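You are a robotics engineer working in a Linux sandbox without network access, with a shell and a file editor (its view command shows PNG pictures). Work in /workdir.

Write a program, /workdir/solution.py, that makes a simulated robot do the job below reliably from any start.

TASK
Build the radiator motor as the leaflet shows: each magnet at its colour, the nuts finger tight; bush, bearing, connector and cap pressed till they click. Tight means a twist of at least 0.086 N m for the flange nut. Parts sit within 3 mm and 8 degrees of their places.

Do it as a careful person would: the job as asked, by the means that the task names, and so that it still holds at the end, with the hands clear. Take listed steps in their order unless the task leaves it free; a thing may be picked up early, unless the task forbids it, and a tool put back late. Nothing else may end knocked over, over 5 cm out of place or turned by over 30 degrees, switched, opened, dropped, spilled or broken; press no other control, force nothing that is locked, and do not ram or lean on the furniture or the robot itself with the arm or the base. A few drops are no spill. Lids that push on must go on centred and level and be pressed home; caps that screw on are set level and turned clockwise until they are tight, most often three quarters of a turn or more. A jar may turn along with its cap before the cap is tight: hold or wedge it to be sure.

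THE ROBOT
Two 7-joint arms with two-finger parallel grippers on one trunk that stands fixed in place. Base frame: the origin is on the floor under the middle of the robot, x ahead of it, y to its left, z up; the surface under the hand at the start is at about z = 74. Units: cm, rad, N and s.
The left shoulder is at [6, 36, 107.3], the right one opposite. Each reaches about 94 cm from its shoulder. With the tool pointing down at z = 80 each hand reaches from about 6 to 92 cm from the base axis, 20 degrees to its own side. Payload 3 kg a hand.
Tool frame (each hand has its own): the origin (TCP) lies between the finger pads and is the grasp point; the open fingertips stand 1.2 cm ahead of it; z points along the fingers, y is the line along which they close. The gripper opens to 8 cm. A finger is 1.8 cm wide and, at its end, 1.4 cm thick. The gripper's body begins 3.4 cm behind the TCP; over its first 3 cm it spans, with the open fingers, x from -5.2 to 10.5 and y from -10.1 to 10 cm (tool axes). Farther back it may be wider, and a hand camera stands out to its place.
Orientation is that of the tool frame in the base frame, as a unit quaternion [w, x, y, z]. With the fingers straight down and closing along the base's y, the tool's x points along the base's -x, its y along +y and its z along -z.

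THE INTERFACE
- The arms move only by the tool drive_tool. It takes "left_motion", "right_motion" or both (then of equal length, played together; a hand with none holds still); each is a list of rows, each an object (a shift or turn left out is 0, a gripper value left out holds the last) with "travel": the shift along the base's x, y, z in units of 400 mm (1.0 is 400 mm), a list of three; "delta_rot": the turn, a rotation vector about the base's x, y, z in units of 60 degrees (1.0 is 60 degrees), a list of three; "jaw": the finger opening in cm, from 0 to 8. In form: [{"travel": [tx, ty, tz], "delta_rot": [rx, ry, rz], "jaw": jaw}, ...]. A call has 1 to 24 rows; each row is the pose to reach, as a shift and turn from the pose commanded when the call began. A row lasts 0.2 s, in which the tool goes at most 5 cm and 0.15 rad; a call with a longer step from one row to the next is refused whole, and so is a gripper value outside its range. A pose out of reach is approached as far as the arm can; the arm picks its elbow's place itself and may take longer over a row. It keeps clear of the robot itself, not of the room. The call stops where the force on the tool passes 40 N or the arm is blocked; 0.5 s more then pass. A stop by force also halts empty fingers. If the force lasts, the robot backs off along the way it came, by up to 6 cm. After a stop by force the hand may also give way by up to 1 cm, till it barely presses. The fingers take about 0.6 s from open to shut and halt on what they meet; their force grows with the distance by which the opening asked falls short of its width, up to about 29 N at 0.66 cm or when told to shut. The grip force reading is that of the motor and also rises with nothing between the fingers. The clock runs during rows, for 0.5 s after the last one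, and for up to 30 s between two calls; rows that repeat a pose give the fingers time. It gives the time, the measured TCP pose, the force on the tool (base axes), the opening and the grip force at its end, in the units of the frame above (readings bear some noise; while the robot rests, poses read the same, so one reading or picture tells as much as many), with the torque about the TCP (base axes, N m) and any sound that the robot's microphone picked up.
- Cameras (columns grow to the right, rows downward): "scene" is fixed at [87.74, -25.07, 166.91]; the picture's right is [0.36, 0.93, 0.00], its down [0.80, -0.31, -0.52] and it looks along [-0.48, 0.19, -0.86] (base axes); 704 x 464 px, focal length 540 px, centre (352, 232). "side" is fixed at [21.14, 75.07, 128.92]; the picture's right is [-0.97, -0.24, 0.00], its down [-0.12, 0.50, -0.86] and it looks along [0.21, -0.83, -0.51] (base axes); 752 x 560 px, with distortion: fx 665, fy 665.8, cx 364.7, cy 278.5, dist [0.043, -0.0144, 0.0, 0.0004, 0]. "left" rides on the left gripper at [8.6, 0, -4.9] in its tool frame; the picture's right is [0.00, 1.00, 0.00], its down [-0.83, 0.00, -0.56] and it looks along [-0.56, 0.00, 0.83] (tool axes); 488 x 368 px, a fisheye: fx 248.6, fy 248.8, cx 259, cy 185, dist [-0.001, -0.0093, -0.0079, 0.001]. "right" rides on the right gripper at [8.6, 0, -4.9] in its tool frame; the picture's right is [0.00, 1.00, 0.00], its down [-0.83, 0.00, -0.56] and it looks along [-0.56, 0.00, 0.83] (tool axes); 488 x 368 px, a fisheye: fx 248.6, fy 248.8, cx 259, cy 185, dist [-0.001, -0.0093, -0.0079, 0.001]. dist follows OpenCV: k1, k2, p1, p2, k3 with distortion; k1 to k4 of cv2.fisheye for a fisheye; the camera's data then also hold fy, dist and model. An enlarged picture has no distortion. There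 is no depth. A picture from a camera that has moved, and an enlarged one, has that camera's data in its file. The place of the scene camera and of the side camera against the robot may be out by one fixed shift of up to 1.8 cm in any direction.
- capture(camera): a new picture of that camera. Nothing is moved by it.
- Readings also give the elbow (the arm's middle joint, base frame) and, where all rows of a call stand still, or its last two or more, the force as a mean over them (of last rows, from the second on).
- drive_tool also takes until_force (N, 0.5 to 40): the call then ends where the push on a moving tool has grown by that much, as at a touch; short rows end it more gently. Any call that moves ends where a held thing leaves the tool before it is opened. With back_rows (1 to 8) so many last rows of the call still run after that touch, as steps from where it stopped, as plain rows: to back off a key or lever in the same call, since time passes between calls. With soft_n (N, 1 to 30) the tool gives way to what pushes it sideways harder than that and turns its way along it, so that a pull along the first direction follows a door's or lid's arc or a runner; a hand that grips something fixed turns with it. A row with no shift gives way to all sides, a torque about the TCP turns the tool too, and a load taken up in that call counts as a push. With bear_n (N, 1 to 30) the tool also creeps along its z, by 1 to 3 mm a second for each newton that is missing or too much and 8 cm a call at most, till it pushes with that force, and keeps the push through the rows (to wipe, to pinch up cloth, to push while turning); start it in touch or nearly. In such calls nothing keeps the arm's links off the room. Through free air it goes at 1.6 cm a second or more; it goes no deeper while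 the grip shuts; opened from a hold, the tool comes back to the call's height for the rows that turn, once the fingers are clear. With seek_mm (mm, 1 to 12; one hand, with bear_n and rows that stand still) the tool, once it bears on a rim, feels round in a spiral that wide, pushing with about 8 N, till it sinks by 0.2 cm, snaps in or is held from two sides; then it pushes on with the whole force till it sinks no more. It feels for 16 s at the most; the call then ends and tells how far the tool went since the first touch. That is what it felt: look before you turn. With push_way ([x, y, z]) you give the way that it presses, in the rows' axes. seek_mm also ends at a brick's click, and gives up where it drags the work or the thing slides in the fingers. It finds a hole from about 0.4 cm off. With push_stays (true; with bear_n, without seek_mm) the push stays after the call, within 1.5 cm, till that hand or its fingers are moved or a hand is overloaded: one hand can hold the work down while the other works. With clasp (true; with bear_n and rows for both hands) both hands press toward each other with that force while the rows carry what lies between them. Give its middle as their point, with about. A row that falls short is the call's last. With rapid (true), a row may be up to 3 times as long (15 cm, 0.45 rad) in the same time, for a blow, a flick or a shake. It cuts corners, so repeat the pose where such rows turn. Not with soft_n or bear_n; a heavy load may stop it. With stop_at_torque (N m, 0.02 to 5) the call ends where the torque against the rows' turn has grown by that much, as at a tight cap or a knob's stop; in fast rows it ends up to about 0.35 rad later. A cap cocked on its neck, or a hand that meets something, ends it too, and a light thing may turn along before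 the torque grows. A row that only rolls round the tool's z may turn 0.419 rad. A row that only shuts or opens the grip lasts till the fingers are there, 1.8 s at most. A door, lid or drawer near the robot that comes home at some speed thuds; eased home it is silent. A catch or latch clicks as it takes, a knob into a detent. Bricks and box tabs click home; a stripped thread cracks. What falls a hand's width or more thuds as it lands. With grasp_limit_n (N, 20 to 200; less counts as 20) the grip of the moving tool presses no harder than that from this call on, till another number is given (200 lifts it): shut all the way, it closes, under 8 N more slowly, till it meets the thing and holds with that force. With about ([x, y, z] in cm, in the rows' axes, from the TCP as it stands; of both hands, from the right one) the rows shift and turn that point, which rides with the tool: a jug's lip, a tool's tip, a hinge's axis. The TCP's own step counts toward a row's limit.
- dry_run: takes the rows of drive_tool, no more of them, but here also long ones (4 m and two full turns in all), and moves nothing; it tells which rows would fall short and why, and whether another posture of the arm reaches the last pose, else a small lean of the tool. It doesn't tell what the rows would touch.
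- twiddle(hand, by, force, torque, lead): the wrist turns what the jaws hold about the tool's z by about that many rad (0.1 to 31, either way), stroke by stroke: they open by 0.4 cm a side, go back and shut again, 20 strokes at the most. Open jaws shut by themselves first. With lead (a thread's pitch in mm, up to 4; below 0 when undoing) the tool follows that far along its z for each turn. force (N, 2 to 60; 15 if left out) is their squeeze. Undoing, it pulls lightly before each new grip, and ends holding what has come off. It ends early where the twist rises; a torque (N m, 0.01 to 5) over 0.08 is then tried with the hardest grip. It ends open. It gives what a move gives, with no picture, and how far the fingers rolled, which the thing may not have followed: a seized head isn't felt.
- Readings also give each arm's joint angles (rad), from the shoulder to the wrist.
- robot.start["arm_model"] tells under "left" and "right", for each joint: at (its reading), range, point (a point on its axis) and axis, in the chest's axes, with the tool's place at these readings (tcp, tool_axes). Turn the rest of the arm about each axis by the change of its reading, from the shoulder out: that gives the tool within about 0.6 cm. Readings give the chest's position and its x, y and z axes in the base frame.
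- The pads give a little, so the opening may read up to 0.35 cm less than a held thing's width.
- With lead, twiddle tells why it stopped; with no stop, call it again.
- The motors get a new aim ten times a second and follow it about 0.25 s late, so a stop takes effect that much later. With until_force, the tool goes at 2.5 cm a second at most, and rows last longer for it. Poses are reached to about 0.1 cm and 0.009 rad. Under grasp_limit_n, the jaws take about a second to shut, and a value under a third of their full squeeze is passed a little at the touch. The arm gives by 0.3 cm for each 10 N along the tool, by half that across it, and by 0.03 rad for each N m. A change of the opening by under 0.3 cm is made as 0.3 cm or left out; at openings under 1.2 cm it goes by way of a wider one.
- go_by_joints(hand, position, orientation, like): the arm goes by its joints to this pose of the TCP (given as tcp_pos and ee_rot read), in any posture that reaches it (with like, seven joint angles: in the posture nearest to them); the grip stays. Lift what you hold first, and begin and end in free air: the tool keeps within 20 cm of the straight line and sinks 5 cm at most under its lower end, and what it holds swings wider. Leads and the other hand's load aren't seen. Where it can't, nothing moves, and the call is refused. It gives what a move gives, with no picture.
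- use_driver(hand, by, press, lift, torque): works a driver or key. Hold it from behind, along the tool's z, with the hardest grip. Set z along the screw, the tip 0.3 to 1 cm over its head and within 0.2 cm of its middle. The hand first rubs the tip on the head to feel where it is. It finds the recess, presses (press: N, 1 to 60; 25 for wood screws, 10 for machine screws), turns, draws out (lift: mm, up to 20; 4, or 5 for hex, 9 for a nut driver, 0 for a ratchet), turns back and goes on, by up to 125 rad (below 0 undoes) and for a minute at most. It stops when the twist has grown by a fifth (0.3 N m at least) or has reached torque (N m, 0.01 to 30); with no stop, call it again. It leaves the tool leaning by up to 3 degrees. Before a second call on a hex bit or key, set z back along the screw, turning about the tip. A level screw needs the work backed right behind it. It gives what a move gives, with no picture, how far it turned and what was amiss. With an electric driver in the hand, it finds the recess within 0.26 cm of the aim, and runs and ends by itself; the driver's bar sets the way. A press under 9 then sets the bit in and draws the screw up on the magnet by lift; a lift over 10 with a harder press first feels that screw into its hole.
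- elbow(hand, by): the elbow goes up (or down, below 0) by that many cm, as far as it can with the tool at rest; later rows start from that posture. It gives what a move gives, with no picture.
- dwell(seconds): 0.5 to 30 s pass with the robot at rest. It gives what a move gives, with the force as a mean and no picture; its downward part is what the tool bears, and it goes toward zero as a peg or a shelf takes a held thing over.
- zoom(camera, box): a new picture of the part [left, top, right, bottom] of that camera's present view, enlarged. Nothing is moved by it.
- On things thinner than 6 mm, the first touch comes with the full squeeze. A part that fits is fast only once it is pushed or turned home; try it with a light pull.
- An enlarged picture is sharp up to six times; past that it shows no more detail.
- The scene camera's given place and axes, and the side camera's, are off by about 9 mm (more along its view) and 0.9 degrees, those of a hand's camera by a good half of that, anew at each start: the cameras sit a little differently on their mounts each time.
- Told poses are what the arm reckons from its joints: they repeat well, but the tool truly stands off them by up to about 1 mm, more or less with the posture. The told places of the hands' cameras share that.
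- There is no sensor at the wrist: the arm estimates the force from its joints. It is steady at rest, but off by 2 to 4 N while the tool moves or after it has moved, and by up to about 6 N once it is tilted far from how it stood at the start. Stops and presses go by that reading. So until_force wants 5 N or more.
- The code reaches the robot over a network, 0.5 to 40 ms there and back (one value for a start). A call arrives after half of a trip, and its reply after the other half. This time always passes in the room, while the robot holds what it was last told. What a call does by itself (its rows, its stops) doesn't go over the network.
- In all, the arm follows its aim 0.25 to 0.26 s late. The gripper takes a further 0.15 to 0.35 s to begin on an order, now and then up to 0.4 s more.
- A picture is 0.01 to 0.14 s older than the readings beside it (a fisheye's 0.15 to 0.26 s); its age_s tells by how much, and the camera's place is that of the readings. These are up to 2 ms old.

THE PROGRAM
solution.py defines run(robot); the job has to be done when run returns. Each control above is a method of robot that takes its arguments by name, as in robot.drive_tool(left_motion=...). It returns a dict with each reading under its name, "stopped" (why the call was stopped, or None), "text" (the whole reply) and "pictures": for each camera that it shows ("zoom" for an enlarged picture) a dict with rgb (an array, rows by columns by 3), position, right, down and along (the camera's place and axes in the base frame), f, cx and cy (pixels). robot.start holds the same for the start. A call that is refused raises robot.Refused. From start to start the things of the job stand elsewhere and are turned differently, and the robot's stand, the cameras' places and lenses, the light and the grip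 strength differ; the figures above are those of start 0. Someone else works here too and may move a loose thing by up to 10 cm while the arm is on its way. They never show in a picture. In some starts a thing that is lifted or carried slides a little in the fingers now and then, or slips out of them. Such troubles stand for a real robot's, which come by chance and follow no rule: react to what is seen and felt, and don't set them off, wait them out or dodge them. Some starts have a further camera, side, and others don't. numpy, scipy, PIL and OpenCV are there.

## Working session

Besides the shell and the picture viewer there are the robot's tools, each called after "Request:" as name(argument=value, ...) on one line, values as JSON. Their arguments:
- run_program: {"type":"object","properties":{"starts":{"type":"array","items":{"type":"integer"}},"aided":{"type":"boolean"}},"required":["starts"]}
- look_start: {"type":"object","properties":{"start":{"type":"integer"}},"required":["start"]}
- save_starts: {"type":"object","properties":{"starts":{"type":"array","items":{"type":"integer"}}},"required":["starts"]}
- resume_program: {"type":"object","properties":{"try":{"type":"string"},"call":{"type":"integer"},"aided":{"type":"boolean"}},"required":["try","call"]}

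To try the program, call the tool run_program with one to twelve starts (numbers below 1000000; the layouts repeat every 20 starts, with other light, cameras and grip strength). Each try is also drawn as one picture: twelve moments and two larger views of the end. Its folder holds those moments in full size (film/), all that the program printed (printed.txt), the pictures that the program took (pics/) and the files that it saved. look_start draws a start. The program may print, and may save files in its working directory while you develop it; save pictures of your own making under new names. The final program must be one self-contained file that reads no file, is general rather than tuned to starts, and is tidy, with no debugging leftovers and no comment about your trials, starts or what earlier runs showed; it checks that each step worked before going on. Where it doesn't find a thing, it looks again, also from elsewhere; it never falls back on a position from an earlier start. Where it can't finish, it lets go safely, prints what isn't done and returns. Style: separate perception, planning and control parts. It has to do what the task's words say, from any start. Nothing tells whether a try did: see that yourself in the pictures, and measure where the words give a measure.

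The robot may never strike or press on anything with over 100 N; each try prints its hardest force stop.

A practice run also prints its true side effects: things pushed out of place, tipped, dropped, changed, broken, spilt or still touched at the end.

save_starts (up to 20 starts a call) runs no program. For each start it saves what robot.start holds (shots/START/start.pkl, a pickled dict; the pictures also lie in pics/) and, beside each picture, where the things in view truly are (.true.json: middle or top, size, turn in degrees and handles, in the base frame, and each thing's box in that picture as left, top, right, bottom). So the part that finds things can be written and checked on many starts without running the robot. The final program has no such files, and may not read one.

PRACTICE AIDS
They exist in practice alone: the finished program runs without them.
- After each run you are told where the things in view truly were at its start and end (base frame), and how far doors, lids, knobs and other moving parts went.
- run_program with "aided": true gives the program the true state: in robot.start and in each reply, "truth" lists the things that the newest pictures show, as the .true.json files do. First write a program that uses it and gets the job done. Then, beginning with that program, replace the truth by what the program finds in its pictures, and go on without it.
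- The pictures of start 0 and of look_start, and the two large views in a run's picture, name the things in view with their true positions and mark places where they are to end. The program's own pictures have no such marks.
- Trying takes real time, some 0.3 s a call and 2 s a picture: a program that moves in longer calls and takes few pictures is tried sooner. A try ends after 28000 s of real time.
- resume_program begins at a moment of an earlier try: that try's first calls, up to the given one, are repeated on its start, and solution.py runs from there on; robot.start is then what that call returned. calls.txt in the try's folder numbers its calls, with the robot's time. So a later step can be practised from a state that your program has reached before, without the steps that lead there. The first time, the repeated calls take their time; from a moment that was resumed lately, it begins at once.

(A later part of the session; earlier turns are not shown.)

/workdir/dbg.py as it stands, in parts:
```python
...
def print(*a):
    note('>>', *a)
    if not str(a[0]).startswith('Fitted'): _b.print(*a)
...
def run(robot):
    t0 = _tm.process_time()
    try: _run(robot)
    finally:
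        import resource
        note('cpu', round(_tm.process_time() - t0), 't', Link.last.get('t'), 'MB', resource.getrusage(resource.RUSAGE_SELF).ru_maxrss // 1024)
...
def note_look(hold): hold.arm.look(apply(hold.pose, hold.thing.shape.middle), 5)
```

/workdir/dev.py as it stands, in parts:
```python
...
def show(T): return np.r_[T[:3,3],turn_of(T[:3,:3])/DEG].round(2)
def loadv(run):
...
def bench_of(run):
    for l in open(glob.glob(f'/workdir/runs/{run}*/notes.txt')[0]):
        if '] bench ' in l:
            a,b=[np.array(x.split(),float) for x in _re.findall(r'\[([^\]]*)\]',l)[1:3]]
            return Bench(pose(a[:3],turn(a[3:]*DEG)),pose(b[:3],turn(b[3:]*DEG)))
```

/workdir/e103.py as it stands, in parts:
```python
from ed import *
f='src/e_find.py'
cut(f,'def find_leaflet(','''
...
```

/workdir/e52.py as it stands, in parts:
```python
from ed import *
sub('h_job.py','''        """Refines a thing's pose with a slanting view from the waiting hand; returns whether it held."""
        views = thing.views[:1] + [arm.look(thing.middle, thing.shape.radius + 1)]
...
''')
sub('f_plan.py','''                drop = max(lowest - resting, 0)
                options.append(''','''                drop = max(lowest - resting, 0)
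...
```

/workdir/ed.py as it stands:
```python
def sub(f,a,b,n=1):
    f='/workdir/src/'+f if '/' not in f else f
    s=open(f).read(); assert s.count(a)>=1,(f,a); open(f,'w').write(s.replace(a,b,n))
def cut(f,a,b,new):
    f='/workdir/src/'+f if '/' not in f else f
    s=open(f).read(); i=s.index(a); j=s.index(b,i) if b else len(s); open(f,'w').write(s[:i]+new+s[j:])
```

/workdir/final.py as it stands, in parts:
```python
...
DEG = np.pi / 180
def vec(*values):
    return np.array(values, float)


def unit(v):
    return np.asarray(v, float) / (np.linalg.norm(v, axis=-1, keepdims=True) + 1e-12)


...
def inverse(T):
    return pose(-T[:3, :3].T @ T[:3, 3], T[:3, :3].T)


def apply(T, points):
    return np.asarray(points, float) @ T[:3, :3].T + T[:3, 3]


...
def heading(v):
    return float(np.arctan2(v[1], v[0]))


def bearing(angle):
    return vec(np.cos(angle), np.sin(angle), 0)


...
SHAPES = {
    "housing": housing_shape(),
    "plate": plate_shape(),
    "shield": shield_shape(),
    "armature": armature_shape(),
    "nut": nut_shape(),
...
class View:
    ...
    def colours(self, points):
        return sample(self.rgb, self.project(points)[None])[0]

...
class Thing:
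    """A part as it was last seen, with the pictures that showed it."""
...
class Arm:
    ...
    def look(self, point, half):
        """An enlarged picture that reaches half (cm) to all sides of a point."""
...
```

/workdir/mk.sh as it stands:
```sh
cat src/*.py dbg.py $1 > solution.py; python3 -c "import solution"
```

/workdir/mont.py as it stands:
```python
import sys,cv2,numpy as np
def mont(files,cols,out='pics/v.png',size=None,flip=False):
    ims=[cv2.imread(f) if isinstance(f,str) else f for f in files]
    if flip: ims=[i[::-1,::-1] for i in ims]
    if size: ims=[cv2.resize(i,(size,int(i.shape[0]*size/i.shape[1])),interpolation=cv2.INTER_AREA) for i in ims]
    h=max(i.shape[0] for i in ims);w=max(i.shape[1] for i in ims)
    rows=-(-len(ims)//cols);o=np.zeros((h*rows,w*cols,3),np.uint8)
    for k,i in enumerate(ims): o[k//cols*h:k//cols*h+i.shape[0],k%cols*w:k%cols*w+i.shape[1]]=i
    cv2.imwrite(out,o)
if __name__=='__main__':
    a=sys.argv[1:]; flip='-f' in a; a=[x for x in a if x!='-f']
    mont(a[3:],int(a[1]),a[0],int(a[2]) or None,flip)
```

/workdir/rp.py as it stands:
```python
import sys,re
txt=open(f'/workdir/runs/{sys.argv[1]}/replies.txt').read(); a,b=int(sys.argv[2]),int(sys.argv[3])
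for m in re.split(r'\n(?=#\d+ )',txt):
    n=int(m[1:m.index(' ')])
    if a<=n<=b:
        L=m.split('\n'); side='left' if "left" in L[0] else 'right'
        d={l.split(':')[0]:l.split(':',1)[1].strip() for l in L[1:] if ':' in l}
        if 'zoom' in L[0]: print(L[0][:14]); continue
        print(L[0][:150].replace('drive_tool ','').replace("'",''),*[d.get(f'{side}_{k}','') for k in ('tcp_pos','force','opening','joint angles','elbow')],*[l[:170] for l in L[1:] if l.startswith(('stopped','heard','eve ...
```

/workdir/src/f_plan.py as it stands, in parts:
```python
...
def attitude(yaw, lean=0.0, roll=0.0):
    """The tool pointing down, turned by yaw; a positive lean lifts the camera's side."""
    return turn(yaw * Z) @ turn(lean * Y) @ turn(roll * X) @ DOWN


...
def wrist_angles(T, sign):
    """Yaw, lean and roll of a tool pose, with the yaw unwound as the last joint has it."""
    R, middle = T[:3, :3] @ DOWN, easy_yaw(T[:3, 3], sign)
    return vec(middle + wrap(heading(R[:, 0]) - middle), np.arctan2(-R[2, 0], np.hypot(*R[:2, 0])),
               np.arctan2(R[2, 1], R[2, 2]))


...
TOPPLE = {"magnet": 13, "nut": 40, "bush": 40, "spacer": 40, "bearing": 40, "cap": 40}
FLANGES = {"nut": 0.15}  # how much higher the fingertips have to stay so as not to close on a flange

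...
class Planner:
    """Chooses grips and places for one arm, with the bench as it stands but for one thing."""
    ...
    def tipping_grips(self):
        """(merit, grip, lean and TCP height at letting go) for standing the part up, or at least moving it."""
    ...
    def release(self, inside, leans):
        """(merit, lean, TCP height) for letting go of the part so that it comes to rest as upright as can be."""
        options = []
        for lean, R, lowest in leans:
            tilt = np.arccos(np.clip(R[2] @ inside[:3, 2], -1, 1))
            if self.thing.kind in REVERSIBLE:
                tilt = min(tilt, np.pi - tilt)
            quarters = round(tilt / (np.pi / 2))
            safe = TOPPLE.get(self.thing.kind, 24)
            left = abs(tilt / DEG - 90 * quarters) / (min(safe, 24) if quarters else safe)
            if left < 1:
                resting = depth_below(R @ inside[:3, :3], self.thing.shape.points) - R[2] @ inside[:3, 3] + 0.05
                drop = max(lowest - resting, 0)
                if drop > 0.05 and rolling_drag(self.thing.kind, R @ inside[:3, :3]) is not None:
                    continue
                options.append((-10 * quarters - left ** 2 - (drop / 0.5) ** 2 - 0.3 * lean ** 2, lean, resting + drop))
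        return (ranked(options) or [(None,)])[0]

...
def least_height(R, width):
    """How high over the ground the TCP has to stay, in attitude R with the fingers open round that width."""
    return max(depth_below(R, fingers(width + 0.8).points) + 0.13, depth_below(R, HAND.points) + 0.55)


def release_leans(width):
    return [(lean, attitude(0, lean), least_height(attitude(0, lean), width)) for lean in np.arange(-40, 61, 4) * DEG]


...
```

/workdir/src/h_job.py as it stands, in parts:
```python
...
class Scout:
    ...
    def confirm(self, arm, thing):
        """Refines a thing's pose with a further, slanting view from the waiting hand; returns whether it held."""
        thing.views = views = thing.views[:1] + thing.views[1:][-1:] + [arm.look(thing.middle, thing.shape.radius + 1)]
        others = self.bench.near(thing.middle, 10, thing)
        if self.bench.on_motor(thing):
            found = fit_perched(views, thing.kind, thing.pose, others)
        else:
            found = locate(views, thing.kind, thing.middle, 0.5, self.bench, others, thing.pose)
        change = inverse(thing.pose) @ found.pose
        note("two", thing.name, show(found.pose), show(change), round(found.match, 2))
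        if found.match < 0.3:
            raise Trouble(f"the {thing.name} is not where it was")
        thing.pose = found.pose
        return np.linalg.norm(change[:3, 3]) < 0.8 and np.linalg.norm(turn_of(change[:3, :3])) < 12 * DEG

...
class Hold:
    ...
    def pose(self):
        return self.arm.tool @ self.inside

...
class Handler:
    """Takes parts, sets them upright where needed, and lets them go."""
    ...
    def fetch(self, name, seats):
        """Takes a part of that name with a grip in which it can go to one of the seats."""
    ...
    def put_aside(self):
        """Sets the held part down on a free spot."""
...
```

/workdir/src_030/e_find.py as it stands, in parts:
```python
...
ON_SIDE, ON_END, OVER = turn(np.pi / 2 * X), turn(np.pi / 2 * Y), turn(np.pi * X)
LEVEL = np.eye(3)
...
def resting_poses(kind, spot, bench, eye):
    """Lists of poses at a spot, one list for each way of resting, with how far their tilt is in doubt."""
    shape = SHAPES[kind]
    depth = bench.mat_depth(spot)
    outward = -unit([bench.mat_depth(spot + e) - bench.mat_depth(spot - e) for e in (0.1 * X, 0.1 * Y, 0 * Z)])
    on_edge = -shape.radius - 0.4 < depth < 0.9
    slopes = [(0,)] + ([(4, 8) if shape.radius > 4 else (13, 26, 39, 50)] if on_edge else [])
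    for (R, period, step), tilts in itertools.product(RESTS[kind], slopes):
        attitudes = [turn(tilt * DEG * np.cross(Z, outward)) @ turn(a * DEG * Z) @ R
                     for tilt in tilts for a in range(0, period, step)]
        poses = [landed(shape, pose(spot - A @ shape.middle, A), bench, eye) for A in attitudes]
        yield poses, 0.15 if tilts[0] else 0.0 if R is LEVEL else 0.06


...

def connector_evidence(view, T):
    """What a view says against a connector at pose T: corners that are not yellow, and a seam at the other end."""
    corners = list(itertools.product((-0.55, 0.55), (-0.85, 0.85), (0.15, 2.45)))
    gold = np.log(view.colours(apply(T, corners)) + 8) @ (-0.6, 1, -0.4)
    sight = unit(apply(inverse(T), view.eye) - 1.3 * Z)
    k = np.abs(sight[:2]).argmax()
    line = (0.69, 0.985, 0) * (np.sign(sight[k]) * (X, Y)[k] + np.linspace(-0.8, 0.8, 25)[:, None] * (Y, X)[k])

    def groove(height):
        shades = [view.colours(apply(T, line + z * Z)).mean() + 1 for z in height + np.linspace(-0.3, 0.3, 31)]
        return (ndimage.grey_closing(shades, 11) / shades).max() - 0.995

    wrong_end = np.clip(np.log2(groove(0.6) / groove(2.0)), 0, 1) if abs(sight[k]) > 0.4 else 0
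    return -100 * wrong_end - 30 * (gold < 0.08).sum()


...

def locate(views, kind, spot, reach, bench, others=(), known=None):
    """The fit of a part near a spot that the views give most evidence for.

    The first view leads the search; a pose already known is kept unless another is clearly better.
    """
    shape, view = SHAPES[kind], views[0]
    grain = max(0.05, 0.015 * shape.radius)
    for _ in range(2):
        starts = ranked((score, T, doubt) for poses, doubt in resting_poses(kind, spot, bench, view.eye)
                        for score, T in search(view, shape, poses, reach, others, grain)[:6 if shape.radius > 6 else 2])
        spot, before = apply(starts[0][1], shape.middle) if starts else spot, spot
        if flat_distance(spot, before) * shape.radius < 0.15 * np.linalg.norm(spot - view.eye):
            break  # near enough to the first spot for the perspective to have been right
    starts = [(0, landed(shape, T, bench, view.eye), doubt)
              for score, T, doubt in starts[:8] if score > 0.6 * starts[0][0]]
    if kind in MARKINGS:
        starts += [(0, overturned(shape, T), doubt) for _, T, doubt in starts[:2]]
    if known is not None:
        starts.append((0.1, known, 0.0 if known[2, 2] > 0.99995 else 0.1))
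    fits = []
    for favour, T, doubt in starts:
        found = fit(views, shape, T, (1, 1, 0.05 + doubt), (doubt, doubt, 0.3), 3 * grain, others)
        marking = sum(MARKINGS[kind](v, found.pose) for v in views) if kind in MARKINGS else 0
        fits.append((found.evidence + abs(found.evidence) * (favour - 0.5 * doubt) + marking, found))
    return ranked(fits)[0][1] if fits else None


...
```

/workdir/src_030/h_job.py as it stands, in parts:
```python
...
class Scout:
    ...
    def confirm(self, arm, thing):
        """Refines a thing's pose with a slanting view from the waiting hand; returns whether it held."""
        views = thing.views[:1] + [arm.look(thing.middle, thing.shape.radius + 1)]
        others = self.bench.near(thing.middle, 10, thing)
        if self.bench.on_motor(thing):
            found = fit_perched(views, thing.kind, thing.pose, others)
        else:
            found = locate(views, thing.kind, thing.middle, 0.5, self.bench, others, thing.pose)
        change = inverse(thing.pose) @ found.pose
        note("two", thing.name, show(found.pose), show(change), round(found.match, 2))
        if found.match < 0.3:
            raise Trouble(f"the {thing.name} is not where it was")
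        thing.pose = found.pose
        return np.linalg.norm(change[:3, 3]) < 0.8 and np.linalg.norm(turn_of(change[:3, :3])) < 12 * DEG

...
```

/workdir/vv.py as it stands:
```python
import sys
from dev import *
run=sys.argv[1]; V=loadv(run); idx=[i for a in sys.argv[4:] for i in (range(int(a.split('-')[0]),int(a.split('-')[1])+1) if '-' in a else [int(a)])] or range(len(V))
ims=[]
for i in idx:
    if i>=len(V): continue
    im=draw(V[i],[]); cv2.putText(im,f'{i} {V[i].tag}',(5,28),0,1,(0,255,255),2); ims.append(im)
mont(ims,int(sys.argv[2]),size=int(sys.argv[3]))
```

```bash
cd /workdir; export OMP_NUM_THREADS=1; python3 vv.py 032_start160 3 400 7 11 15 19 26 33; python3 rp.py 032_start160 81 91 | cut -c1-170; grep -h "shut 2\.\|shut 3\.0" runs/02[4-9]*/notes.txt runs/030*/notes.txt | awk '{print $4,$5}' | sort | uniq -c | sort -k2 | awk '$2>2.85' | tr '\n' ';'
```

```text
#81 {right_motion: (8, [0.02, 0.96, -1.72], None), until_force: 8} [40.09, -29.87, 76.62] [-0.1, -1.5, 1.7] 4.76 [0.508, 0.309, -0.368, 2.686, 1.452, 0.588, -2.813] [22.2
#82 {right_motion: (2, [0.0, 0.0, 0.0], 2.79919921497141), grasp_limit_n: 20} [40.07, -29.89, 76.62] [-0.8, -1.0, 1.7] 2.97 [0.504, 0.309, -0.368, 2.686, 1.457, 0.595, -2
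#83 {right_motion: (2, [0.0, 0.0, 0.0], 2.79919921497141), grasp_limit_n: 200} [40.07, -29.89, 76.62] [-0.8, -0.9, 1.6] 2.97 [0.504, 0.309, -0.368, 2.686, 1.457, 0.595, -
#84 {right_motion: (9, [1.68, -0.19, 11.43], None)} [41.73, -30.06, 88.03] [-0.4, -1.7, 0.0] 2.97 [0.476, -0.131, -0.436, 2.801, 0.833, 0.602, -2.258] [10.49, -37.58, 139
#85 {right_motion: (14, [-1.0, 1.13, 0.02], None)} [40.79, -28.91, 88.12] [1.7, 3.2, 2.7] 2.97 [0.288, 0.241, 0.155, 2.361, -0.501, 1.398, -0.279] [20.4, -30.41, 136.11]
#86 {right_motion: (6, [-0.06, -0.02, -9.47], None)} [40.67, -28.96, 78.59] [0.9, 3.9, 1.0] 2.97 [0.291, 0.482, 0.127, 2.32, -0.567, 1.222, -0.173] [26.7, -28.72, 131.5]
#87 {right_motion: (7, [0.06, 0.03, -1.44], None), until_force: 7} [40.79, -28.92, 77.15] [0.9, 3.6, 0.8] 2.97 [0.293, 0.522, 0.12, 2.304, -0.578, 1.203, -0.159] [27.58, 
#88 {right_motion: (3, [0.0, 0.0, -0.25], None), until_force: 7} [40.78, -28.92, 77.07] [0.5, 3.1, 5.4] 2.97 [0.295, 0.527, 0.12, 2.3, -0.578, 1.203, -0.157] [27.7, -28.3
#89 {right_motion: (2, [0.0, 0.0, 0.0], 3.4991992149714104)} [40.77, -28.94, 76.88] [1.3, 3.7, 2.0] 3.46 [0.295, 0.532, 0.12, 2.299, -0.579, 1.201, -0.155] [27.8, -28.28,
#90 {right_motion: (11, [1.1, 1.9, 0.0], None), until_force: 10} [41.87, -27.03, 76.9] [0.5, 3.9, 2.0] 3.46 [0.312, 0.56, 0.133, 2.238, -0.555, 1.237, -0.157] [28.18, -27
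#91 zoom {'cam
      1 2.86 30.0;      1 2.86 30.6;      1 2.86 34.2;      1 2.86 34.3;      1 2.86 37.2;      1 2.9 10.6;      1 2.94 10.5;      1 2.94 11.2;      1 2.94 11.4;      1 2.94 11.7;      1 2.94 11.9;      1 2.94 12.1;      1 2.96 12.3;      1 2.96 12.4;      1 2.97 10.4;      1 2.97 10.9;      2 2.97 11.1;      1 2.97 11.2;      2 2.97 11.3;      1 2.97 11.4;      1 2.97 11.5;      1 2.97 11.6;      1 2.97 13.4;      1 2.98 10.8;      1 2.98 11.2;      1 2.98 11.3;      1 2.98 13.1;      1 2.98 13.2;      1 2.98 13.9;      1 2.99 10.4;      1 2.99 11.5;      1 2.99 12.6;      1 2.99 12.9;      1 3.0 10.6;      1 3.0 10.8;      1 3.0 12.9;      1 3.0 13.6;      1 3.01 10.8;      1 3.01 11.9;      1 3.01 15.7;      1 3.02 10.7;      1 3.02 12.2;      1 3.02 14.0;      1 3.02 15.2;      1 3.05 12.1;      2 3.06 10.8;      1 3.06 13.4;      1 3.06 9.9;      1 3.07 10.9;      1 3.07 11.5;      1 3.07 13.5;      1 3.08 11.2;      1 3.08 11.4;      1 3.09 11.5;      1 3.09 11.7;
```

View /workdir/pics/v.png

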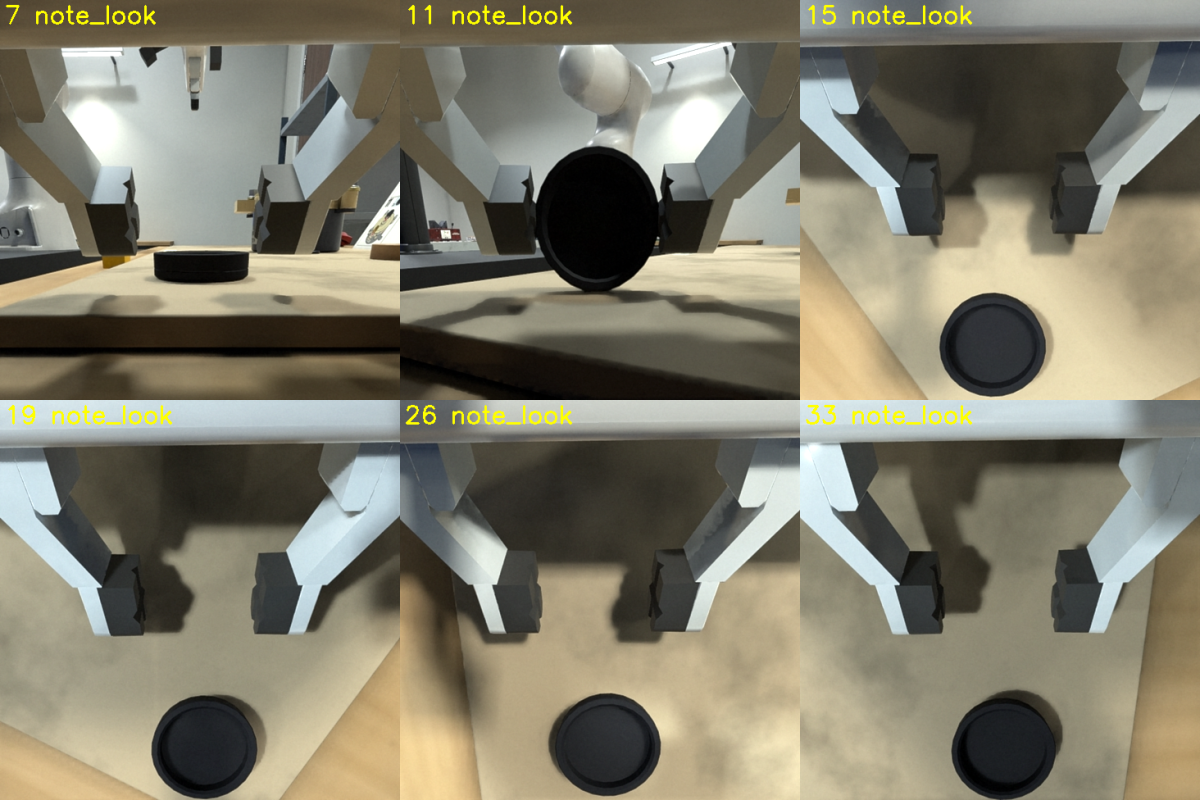

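```bash
cd /workdir; export OMP_NUM_THREADS=1; cp src_030/f_plan.py src_030/h_job.py src/; cat > e53.py <<'E'
from ed import *
sub('h_job.py','''        """Refines a thing's pose with a slanting view from the waiting hand; returns whether it held."""
        views = thing.views[:1] + [arm.look(thing.middle, thing.shape.radius + 1)]
''','''        """Refines a thing's pose with a further, slanting view from the waiting hand; returns whether it held."""
        thing.views = views = thing.views[:1] + thing.views[1:][-1:] + [arm.look(thing.middle, thing.shape.radius + 1)]
''')
sub('f_plan.py','''FLANGES = {''','''ON_EDGE = {"cap": 3}  # likewise for a part to stay on its side, where that is less
FLANGES = {''')
sub('f_plan.py','''            safe = TOPPLE.get(self.thing.kind, 24)
            left = abs(tilt / DEG - 90 * quarters) / (min(safe, 24) if quarters else safe)
''','''            safe = TOPPLE.get(self.thing.kind, 24)
            left = abs(tilt / DEG - 90 * quarters) / (min(safe, ON_EDGE.get(self.thing.kind, 24)) if quarters else safe)
''')
sub('f_plan.py','''    return [(lean, attitude(0, lean), least_height(attitude(0, lean), width)) for lean in np.arange(-40, 61, 4) * DEG]
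''','''    leans = np.r_[-40:56:4, 56:61:2] * DEG
    return [(lean, attitude(0, lean), least_height(attitude(0, lean), width)) for lean in leans]
''')
sub('e_find.py','''0.0 if R is LEVEL else 0.06''','''0.0 if R is LEVEL or R is OVER and kind == "cap" else 0.06''')
sub('e_find.py','''0.0 if known[2, 2] > 0.99995 else 0.1''','''0.0 if abs(known[2, 2]) > 0.99995 else 0.1''')
E
python3 e53.py; sh final.sh; cat > t61.py <<'E'
from dev import *
V=loadv('032_start160'); b=bench_of('030_start160'); S=SHAPES['cap']
for i,spot in ((3,(39.3,-33.6)),(9,(40.2,-30.2)),(28,(40.6,-32)),(36,(37.9,-32.2))):
    f=locate([V[i]],'cap',vec(*spot,75.5),0.7,b); g=locate([V[i],V[i+1]],'cap',vec(*spot,75.5),0.5,b,[],f.pose)
    print(show(f.pose),round(f.match,2),show(g.pose),round(g.match,2))
t=Thing('cap',g.pose); b.loose=[t]; P=Planner(b,t,-1)
for m,grip,lean,h in P.tipping_grips()[:14]: print(round(m,2),wrist_angles(t.pose@grip.tool,-1)/DEG,round(lean/DEG),round(h,2),inverse(grip.tool)@np.r_[S.middle,1])
E
python3 t61.py
```

```text
2692 lines; longest 120
unused ['_', 'run']
undefined set()
[ 39.37 -33.64  75.97 180.     0.03   0.  ] 0.65 [ 39.36 -33.65  75.93 180.     0.11   0.  ] 0.61
[ 40.24 -30.12  75.97 180.     0.06   0.  ] 0.61 [ 40.25 -30.13  75.94 180.     0.15   0.  ] 0.61
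[ 40.56 -31.93  75.98 180.     0.01   0.  ] 0.63 [ 40.59 -31.98  75.98 180.     0.11   0.  ] 0.63
[ 37.83 -32.18  75.97 180.     0.03   0.  ] 0.58 [ 37.86 -32.2   75.96 180.     0.07   0.  ] 0.58
-9.7 [105.045 -32.      0.   ] 56 2.62 [0.3   0.    1.346 1.   ]
-9.71 [105.045 -32.      0.   ] 56 2.62 [0.6   0.    1.158 1.   ]
-9.71 [ 90.045 -32.      0.   ] 56 2.62 [0.3   0.    1.346 1.   ]
-9.71 [ 90.045 -32.      0.   ] 56 2.62 [0.6   0.    1.158 1.   ]
-9.72 [120.045 -32.     -0.   ] 56 2.62 [0.3   0.    1.346 1.   ]
-9.73 [120.045 -32.     -0.   ] 56 2.62 [0.6   0.    1.158 1.   ]
-9.75 [135.045 -32.     -0.   ] 56 2.62 [0.3   0.    1.346 1.   ]
-9.75 [135.045 -32.     -0.   ] 56 2.62 [0.6   0.    1.158 1.   ]
-9.82 [165.045 -32.     -0.   ] 56 2.62 [0.3   0.    1.346 1.   ]
-9.82 [165.045 -32.     -0.   ] 56 2.62 [0.6   0.    1.158 1.   ]
-9.86 [180.045 -32.     -0.   ] 56 2.62 [ 0.3   -0.     1.346  1.   ]
-9.86 [180.045 -32.     -0.   ] 56 2.62 [ 0.6   -0.     1.158  1.   ]
-9.89 [-74.955 -32.     -0.   ] 56 2.62 [ 0.3   -0.     1.346  1.   ]
-9.91 [-89.955 -32.     -0.   ] 56 2.62 [ 0.3   -0.     1.346  1.   ]
```

```bash
cd /workdir; export OMP_NUM_THREADS=1; cat > x_exp.py <<'E'

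class Enough(BaseException): pass
def experiment(B):
    name, seats = [s for s in B.steps if s[0] == "cap"][0]
    _let, count = Handler.let_go, []
    def let(self, back):
        hold = self.hold; note_look(hold); _let(self, back); count.append(1)
        if len(count) >= 5: raise Enough
    Handler.let_go = let
    try:
        hold = B.handler.fetch(name, seats)
        print("GOT IT", show(hold.pose))
        B.handler.put_aside()
    except Enough: pass
E
sh mk.sh "x_res.py x_exp.py"
```

```text
(no output)
```

Request:
resume_program(try="030_start160", call=923)

```text
start 160: the program ran to its end; ended at 2078 s after 85 calls; force stops 0; side effects: none; picture: runs/033_start160/film.png
truly, at the start (base frame, cm): red field magnet middle [43.3, 31.3, 76.3], turned 77.0 degrees; blue field magnet middle [40.6, 22.5, 76.3], turned -90.0 degrees; red field magnet middle [32.8, 13.8, 74.7], turned 10.0 degrees; blue field magnet middle [31.9, 20.0, 75.4], turned -147.0 degrees; rewound armature middle [33.7, -7.0, 77.5], turned -2.0 degrees; brush plate middle [54.5, 13.5, 75.7], turned -90.0 degrees; carbon brush middle [57.2, -32.5, 75.4], turned -75.0 degrees; carbon brush middle [34.4, -0.4, 75.1], turned 177.0 degrees; carbon brush middle [63.6, -17.1, 75.4], turned -68.0 degrees; carbon brush middle [53.6, -22.2, 75.4], turned 164.0 degrees; nylon spacer middle [31.3, -32.4, 74.3], turned -118.0 degrees; motor end shield middle [59.5, 30.0, 75.7], turned -64.0 degrees; bronze bush middle [37.6, -40.8, 74.5], turned 112.0 degrees; shaft bearing middle [63.8, -29.0, 75.3], turned 56.0 degrees; flange nut middle [39.1, -18.0, 75.3], turned -90.0 degrees; flange nut middle [30.8, -19.7, 74.4], turned 4.0 degrees
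truly, at the end (base frame, cm): rewound armature middle [52.1, -2.0, 78.8], turned -16.0 degrees; brush plate middle [51.1, -2.0, 80.1], turned -90.0 degrees; motor end shield middle [52.0, -2.0, 81.7], turned -90.0 degrees; shaft bearing middle [52.1, -2.0, 81.8], turned 88.0 degrees; flange nut middle [56.0, -6.6, 81.6], turned -85.0 degrees; flange nut middle [47.5, 1.9, 81.6], turned 51.0 degrees; flange nut middle [47.5, -5.8, 81.6], turned 93.0 degrees; flange nut middle [56.0, 2.6, 81.6], turned -70.0 degrees; yellow connector middle [33.0, -13.4, 74.7], turned 179.0 degrees; dust cap middle [40.1, -32.0, 75.4], turned -34.0 degrees; red t-shirt middle [69.1, 53.0, 79.3], its own corners (two of the hem, then the upper outer ends) [[78.5, 50.2, 74.2], [73.7, 52.1, 74.1], [78.9, 61.1, 75.3], [76.9, 57.7, 74.4]], the middle of its top edge [66.6, 52.7, 83.3], 11% lying open
GOT IT [ 40.16 -31.84  74.96   0.     0.     0.09]
```

```bash
cd /workdir; grep -v "no way" runs/033_start160/notes.txt | cut -c1-170; export OMP_NUM_THREADS=1; python3 vv.py 033_start160 4 320 $(python3 -c "
from dev import *
print(*[i for i,v in enumerate(loadv('033_start160')) if v.tag in ('note_look','confirm','inspect')])")
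```

```text
[6 v1] found cap [ 39.3 -33.7  75.5] t0 0.59; stand [ 56.  -18.1  75.5] t0 0.47;
[9 v2] found cap [ 39.3 -33.7  75.5] t0 0.54;
[10 v3] top cap [ 39.35 -33.65  75.97 180.     0.03   0.  ] 180
[12 v3] stand up 4.0 [ 90.02 -32.     0.  ] [ 40.68 -30.88  77.6 ] [60. 56.  0.]
[15 v4] two cap [ 39.36 -33.64  75.98 180.     0.12   0.  ] [ 0.01 -0.02 -0.    0.    0.   -0.06] 0.43
[17 v4] at grasp [-0.01  0.02  0.02] [ 0.7 -1.6  1.8] [ 90.08 -32.     0.  ]
[19 v4] shut 2.94 10.6 [-0.6 -1.7  5.4]
[23 v4] put down [ 0.03 -0.01 -0.03] [1.9 2.4 2.5]
[30 v6] found cap [ 40.4 -32.   76.9] t93 0.63;
[31 v7] top cap [ 40.63 -31.64  76.96  87.03 -23.18 -23.49] 89
[33 v7] stand up 4.0 [ 60.17 -32.     0.  ] [ 39.85 -32.1   76.62] [30. 44.  0.]
[36 v8] two cap [ 40.23 -32.37  77.01  29.19 109.96 111.06] [   0.02    0.04    0.83    0.   -179.9    -2.1 ] 0.52
[38 v8] stand up 4.0 [60.27 48.   -0.  ] [ 40.04 -31.87  76.8 ] [ 90. -32.   0.]
[42 v9] two cap [ 40.66 -31.64  77.05  87.79 -23.42 -23.41] [ -0.01   0.03   0.85   0.   179.86   0.86] 0.55
[44 v9] stand up 4.0 [ 60.13 -32.     0.  ] [ 39.85 -32.1   76.63] [30. 44.  0.]
[48 v10] two cap [ 40.66 -31.64  77.03  87.78 -23.42 -23.41] [ 0.   -0.02  0.   -0.02 -0.    0.  ] 0.54
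[53 v10] at grasp [-0.06  0.01  0.02] [ 0.7 -4.3  0.4] [ 60.13 -31.98  -0.  ]
[55 v10] shut 2.94 11.3 [ 1.  -3.3  0.9]
[59 v10] put down [-0.01  0.    0.1 ] [0.  3.4 3.3]
[66 v12] found cap [ 40.2 -31.8  75.5] t0 0.62;
[67 v13] top cap [ 40.13 -31.86  74.96   0.     0.     0.05] 0
[71 v14] two cap [ 40.16 -31.85  74.94   0.     0.     0.09] [ 0.03  0.   -0.02  0.    0.    0.04] 0.65
[73 v14] at grasp [-0.03 -0.01  0.  ] [-0.6  1.2  1.6] [45.09 -0.    0.  ]
[75 v14] shut 2.94 12.2 [-0.6  1.2  1.8]
[75 v14] >> GOT IT [ 40.16 -31.84  74.96   0.     0.     0.09]
[80 v14] put down [ 0.05 -0.01  0.01] [-1.2  0.   1.9]
```

View /workdir/pics/v.png

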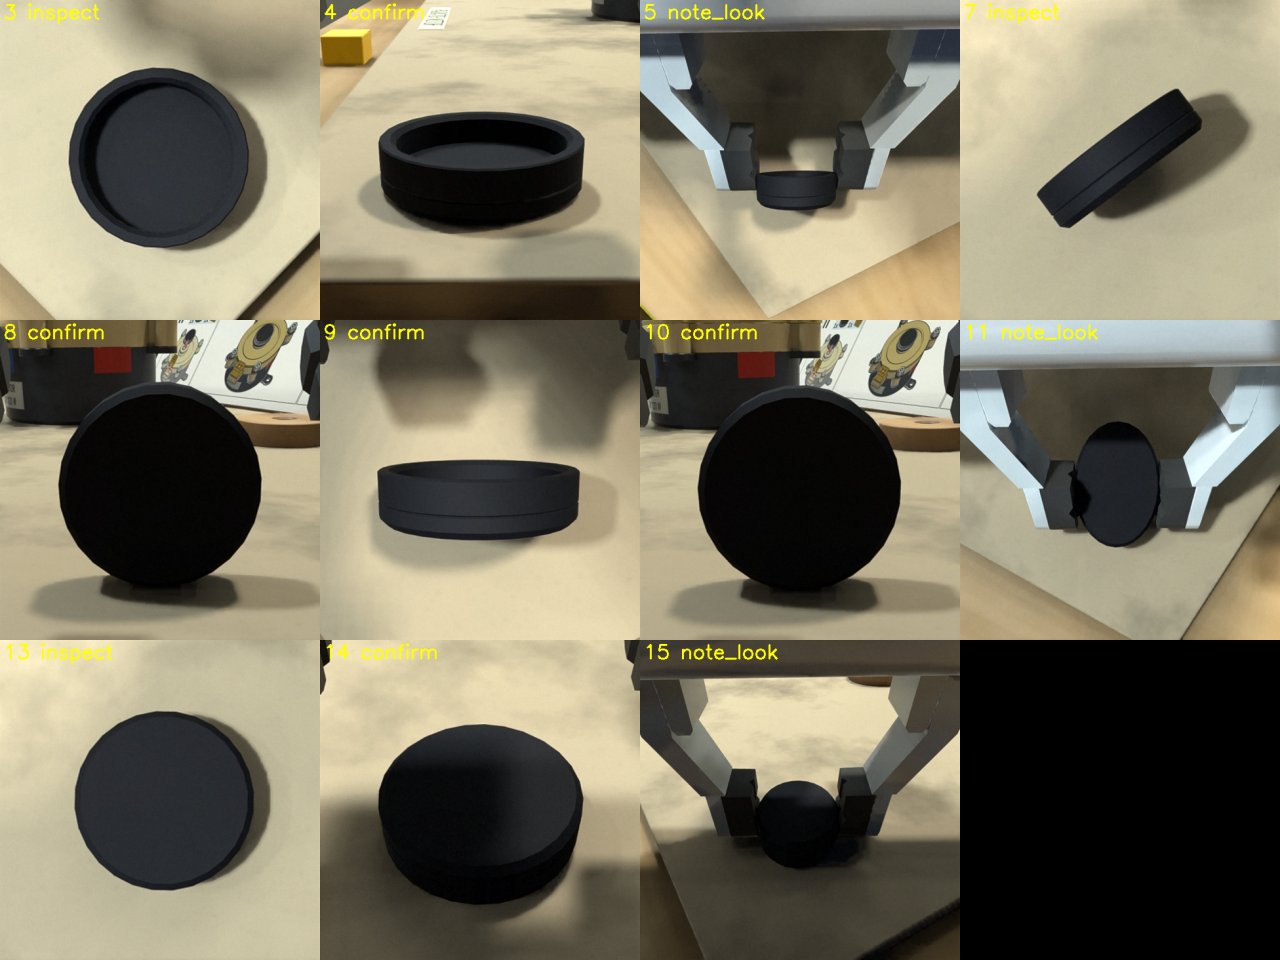

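```bash
cd /workdir; export OMP_NUM_THREADS=1; cat >> x_exp.py <<'E'
_sd, _tg = Planner.set_downs, Planner.tipping_grips
Planner.set_downs = lambda self, *a: itertools.islice(_sd(self, *a), 6, None)
Planner.tipping_grips = lambda self: _tg(self)[8 if self.thing.tilt > 2.5 else 0:]
E
sh mk.sh "x_res.py x_exp.py"
```

```text
(no output)
```

Request:
resume_program(try="030_start160", call=923)

```text
start 160: the program ran to its end; ended at 2173 s after 142 calls; force stops 0; side effects: none; picture: runs/034_start160/film.png
truly, at the start (base frame, cm): red field magnet middle [43.3, 31.3, 76.3], turned 77.0 degrees; blue field magnet middle [40.6, 22.5, 76.3], turned -90.0 degrees; red field magnet middle [32.8, 13.8, 74.7], turned 10.0 degrees; blue field magnet middle [31.9, 20.0, 75.4], turned -147.0 degrees; rewound armature middle [33.7, -7.0, 77.5], turned -2.0 degrees; brush plate middle [54.5, 13.5, 75.7], turned -90.0 degrees; carbon brush middle [57.2, -32.5, 75.4], turned -75.0 degrees; carbon brush middle [34.4, -0.4, 75.1], turned 177.0 degrees; carbon brush middle [63.6, -17.1, 75.4], turned -68.0 degrees; carbon brush middle [53.6, -22.2, 75.4], turned 164.0 degrees; nylon spacer middle [31.3, -32.4, 74.3], turned -118.0 degrees; motor end shield middle [59.5, 30.0, 75.7], turned -64.0 degrees; bronze bush middle [37.6, -40.8, 74.5], turned 112.0 degrees; shaft bearing middle [63.8, -29.0, 75.3], turned 56.0 degrees; flange nut middle [39.1, -18.0, 75.3], turned -90.0 degrees; flange nut middle [30.8, -19.7, 74.4], turned 4.0 degrees
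truly, at the end (base frame, cm): rewound armature middle [52.1, -2.0, 78.8], turned -16.0 degrees; brush plate middle [51.1, -2.0, 80.1], turned -90.0 degrees; motor end shield middle [52.0, -2.0, 81.7], turned -90.0 degrees; shaft bearing middle [52.1, -2.0, 81.8], turned 88.0 degrees; flange nut middle [56.0, -6.6, 81.6], turned -85.0 degrees; flange nut middle [47.5, 1.9, 81.6], turned 51.0 degrees; flange nut middle [47.5, -5.8, 81.6], turned 93.0 degrees; flange nut middle [56.0, 2.6, 81.6], turned -70.0 degrees; yellow connector middle [33.0, -13.4, 74.7], turned 179.0 degrees; dust cap middle [38.4, -31.7, 75.4], turned 9.0 degrees; red t-shirt middle [69.1, 53.0, 79.3], its own corners (two of the hem, then the upper outer ends) [[78.5, 50.2, 74.2], [73.7, 52.1, 74.1], [78.9, 61.1, 75.3], [76.9, 57.7, 74.4]], the middle of its top edge [66.6, 52.7, 83.3], 11% lying open
The cap has to be taken again: the fingers did not close on it as planned.
```

```bash
cd /workdir; grep -v "no way" runs/034_start160/notes.txt | cut -c1-170
```

```text
[6 v1] found cap [ 39.3 -33.7  75.5] t0 0.59; stand [ 56.  -18.1  75.5] t0 0.47;
[9 v2] found cap [ 39.4 -33.6  75.5] t0 0.54;
[10 v3] top cap [ 39.36 -33.66  75.97 180.     0.03   0.  ] 180
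[12 v3] stand up 4.0 [135.02 -32.    -0.  ] [ 42.04 -28.7   77.6 ] [90. 56.  0.]
[15 v4] two cap [ 39.34 -33.62  76.02 180.     0.19   0.  ] [-0.01 -0.04 -0.05  0.    0.   -0.1 ] 0.53
[17 v4] at grasp [ 0.04  0.01 -0.01] [ 0.8 -1.8  2.2] [135.12 -32.    -0.  ]
[19 v4] shut 2.97 11.6 [ 0.9 -2.1  2. ]
[23 v4] put down [0.04 0.02 0.01] [1.8 2.5 0.5]
[30 v6] found cap [ 41.7 -30.1  76.9] t94 0.62;
[31 v7] top cap [ 41.72 -30.43  76.94   0.41 127.75 126.45] 91
[33 v7] stand up 4.0 [89.64 48.   -0.  ] [ 41.94 -31.93  76.84] [150. -32.   0.]
[36 v8] two cap [ 41.75 -30.48  76.69   0.44 127.95 126.23] [-0.02 -0.25 -0.05  0.19 -0.02  0.01] 0.51
[39 v8] at grasp [0.06 0.02 0.  ] [1.5 4.8 2.2] [89.62 48.19  0.01]
[41 v8] shut 2.94 11.8 [1.5 5.2 2.5]
[45 v8] put down [ 0.07  0.02 -0.01] [-1.   0.8  2.6]
[53 v10] found cap [ 42.4 -32.2  75.5] t0 0.51;
[54 v11] top cap [ 42.42 -32.16  75.97 180.     0.04   0.  ] 180
[56 v11] stand up 4.0 [135.02 -32.    -0.  ] [ 41.31 -31.98  77.6 ] [ 0. 56.  0.]
[60 v12] two cap [ 42.39 -32.14  76.02 180.     0.16   0.  ] [-0.03 -0.02 -0.05  0.    0.   -0.08] 0.53
[64 v12] at grasp [-0.04  0.01  0.01] [-0.5  0.3  2.5] [135.1 -32.   -0. ]
[66 v12] shut 2.97 11.1 [-1.2  0.4  2.2]
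[70 v12] put down [ 0.03  0.01 -0.01] [1.4 1.9 2.4]
[77 v14] found cap [ 37.6 -32.6  75.5] t0 0.55;
[78 v15] top cap [ 37.64 -32.6   75.97 180.     0.03   0.  ] 180
[80 v15] stand up 4.0 [165.02 -32.    -0.  ] [ 44.68 -30.88  77.6 ] [60. 56.  0.]
[83 v16] two cap [ 37.62 -32.6   76.   180.     0.16   0.  ] [-0.03 -0.   -0.03  0.    0.   -0.08] 0.55
[87 v16] at grasp [0.01 0.01 0.04] [0.6 1.3 1.7] [165.1 -32.   -0. ]
[89 v16] shut 2.97 11.6 [1.  1.4 1.6]
[90 v16] drawn in [ 38.07 -32.72  79.67] [ 0.21  0.26 -0.16  2.58  0.27  0.87 -3.07]
[91 v16] drawn in [ 40.02 -32.68  79.87] [ 0.21  0.28 -0.16  2.52  0.26  0.9  -3.07]
[95 v16] put down [-0.03 -0.   -0.01] [0.9 3.6 3. ]
[102 v18] found cap [ 42.5 -33.9  75.5] t0 0.55;
[103 v19] top cap [ 42.52 -33.89  75.97 180.     0.03   0.  ] 180
[105 v19] stand up 4.0 [ 60.02 -32.     0.  ] [ 40.68 -28.88  77.6 ] [60. 56.  0.]
[108 v20] two cap [ 42.55 -33.87  76.01 180.     0.18   0.  ] [ 0.03 -0.02 -0.04  0.    0.   -0.09] 0.51
[114 v20] at grasp [-0.   -0.01 -0.02] [ 1.8 -2.2  1.9] [ 60.11 -32.     0.  ]
[116 v20] shut 2.45 22.7 [ 1.2 -0.9  0.4]
[118 v20] >> The cap has to be taken again: the fingers did not close on it as planned.
[122 v21] found cap [ 42.6 -33.7  75.5] t0 0.55;
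[123 v22] top cap [ 42.59 -33.68  75.97 180.     0.04   0.  ] 180
[125 v22] stand up 4.0 [135.02 -32.    -0.  ] [ 40.68 -28.88  77.6 ] [60. 56.  0.]
[128 v23] two cap [ 42.58 -33.66  75.99 180.     0.14   0.  ] [-0.01 -0.01 -0.03  0.    0.   -0.06] 0.54
[131 v23] at grasp [ 0.01 -0.01  0.03] [0.7 0.  3.4] [135.09 -32.    -0.  ]
[133 v23] shut 2.97 11.7 [ 0.7 -0.1  3.6]
[137 v23] put down [0.01 0.02 0.07] [2.6 3.3 1.8]
```

```bash
cd /workdir; export OMP_NUM_THREADS=1; cat > e54.py <<'E'
from ed import *
cut('e_find.py','def connector_evidence','def locate','''def groove(view, T, line, height, reach):
    """How dark the deepest groove is that runs beside a line of a part at pose T, within reach of that height."""
    shades = [view.colours(apply(T, line + z * Z)).mean() + 1 for z in height + np.linspace(-reach, reach, 31)]
    return (ndimage.grey_closing(shades, 11) / shades).max() - 0.995


def connector_evidence(view, T):
    """What a view says against a connector at pose T: corners that are not yellow, and a seam at the other end."""
    corners = list(itertools.product((-0.55, 0.55), (-0.85, 0.85), (0.15, 2.45)))
    gold = np.log(view.colours(apply(T, corners)) + 8) @ (-0.6, 1, -0.4)
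    sight = unit(apply(inverse(T), view.eye) - 1.3 * Z)
    k = np.abs(sight[:2]).argmax()
    line = (0.69, 0.985, 0) * (np.sign(sight[k]) * (X, Y)[k] + np.linspace(-0.8, 0.8, 25)[:, None] * (Y, X)[k])
    odds = groove(view, T, line, 0.6, 0.3) / groove(view, T, line, 2.0, 0.3) if abs(sight[k]) > 0.4 else 1
    return -100 * np.clip(np.log2(odds), 0, 1) - 30 * (gold < 0.08).sum()


def cap_evidence(view, T):
    """What a view says for or against the seam round a cap being where pose T has it, nearer to the closed face."""
    sight = unit(apply(inverse(T), view.eye) - 0.5 * Z)
    line = np.array([2.0 * bearing(heading(sight) + a) for a in np.linspace(-0.6, 0.6, 25)])
    odds = groove(view, T, line, 0.62, 0.15) / groove(view, T, line, 0.32, 0.15) if abs(sight[2]) < 0.6 else 1
    return 15 * np.clip(np.log2(odds), -3, 3)


# What tells which way round a part is.
MARKINGS = {"brush": brush_evidence, "connector": connector_evidence, "cap": cap_evidence}


''')
E
python3 e54.py; sh final.sh; cat > t62.py <<'E'
from dev import *
b=bench_of('030_start160'); S=SHAPES['cap']
def go(run,sets,spot):
    V=loadv(run)
    for ids in sets:
        vs=[V[i] for i in ids]; f=locate(vs,'cap',vec(*spot),0.7,b)
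        print(run[:3],ids,f.pose[:3,2].round(2),f.pose[:3,3].round(2),round(f.match,2),[round(float(cap_evidence(v,f.pose))) for v in vs])
go('030_start160',[(227,),(227,228),(227,229),(197,),(197,198),(174,175)][:3],(46.4,-27.7,76.9))
go('030_start160',[(197,),(197,198)],(37.9,-32.2,75.5))
go('030_start160',[(174,),(174,175)],(42.9,-47.6,74.6))
go('033_start160',[(7,),(7,8),(7,9)],(40.4,-32,76.9))
go('033_start160',[(3,4)],(39.3,-33.7,75.5))
go('033_start160',[(13,14)],(40.2,-31.8,75.5))
go('034_start160',[(7,),(7,8)],(41.7,-30.1,76.9))
E
python3 t62.py
```

```text
2702 lines; longest 120
unused ['_', 'run']
undefined set()
030 (227,) [-0.01 -1.    0.01] [ 46.36 -27.19  76.97] 0.75 [45]
030 (227, 228) [-0.02 -1.    0.  ] [ 46.4  -27.21  77.02] 0.64 [45, 45]
030 (227, 229) [-0.01 -1.    0.01] [ 46.38 -27.17  77.01] 0.58 [45, 0]
030 (197,) [ 0. -0. -1.] [ 37.9  -32.23  75.97] 0.66 [0]
030 (197, 198) [ 0. -0. -1.] [ 37.87 -32.22  76.01] 0.61 [0, 19]
030 (174,) [0. 0. 1.] [ 42.94 -47.65  74.06] 0.61 [0]
030 (174, 175) [0. 0. 1.] [ 42.96 -47.65  74.06] 0.61 [0, 0]
033 (7,) [-0.5  -0.87  0.01] [ 40.63 -31.64  76.96] 0.72 [45]
033 (7, 8) [-0.5  -0.87  0.01] [ 40.66 -31.62  77.02] 0.55 [45, 0]
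033 (7, 9) [-0.5  -0.87  0.  ] [ 40.65 -31.65  77.04] 0.61 [45, 45]
033 (3, 4) [ 0. -0. -1.] [ 39.36 -33.64  75.98] 0.45 [0, 26]
033 (13, 14) [0. 0. 1.] [ 40.16 -31.86  74.95] 0.65 [0, 0]
034 (7,) [-0.01 -1.    0.01] [ 41.73 -29.53  76.93] 0.68 [45]
034 (7, 8) [-0.01 -1.   -0.  ] [ 41.73 -29.53  76.89] 0.64 [45, 45]
```

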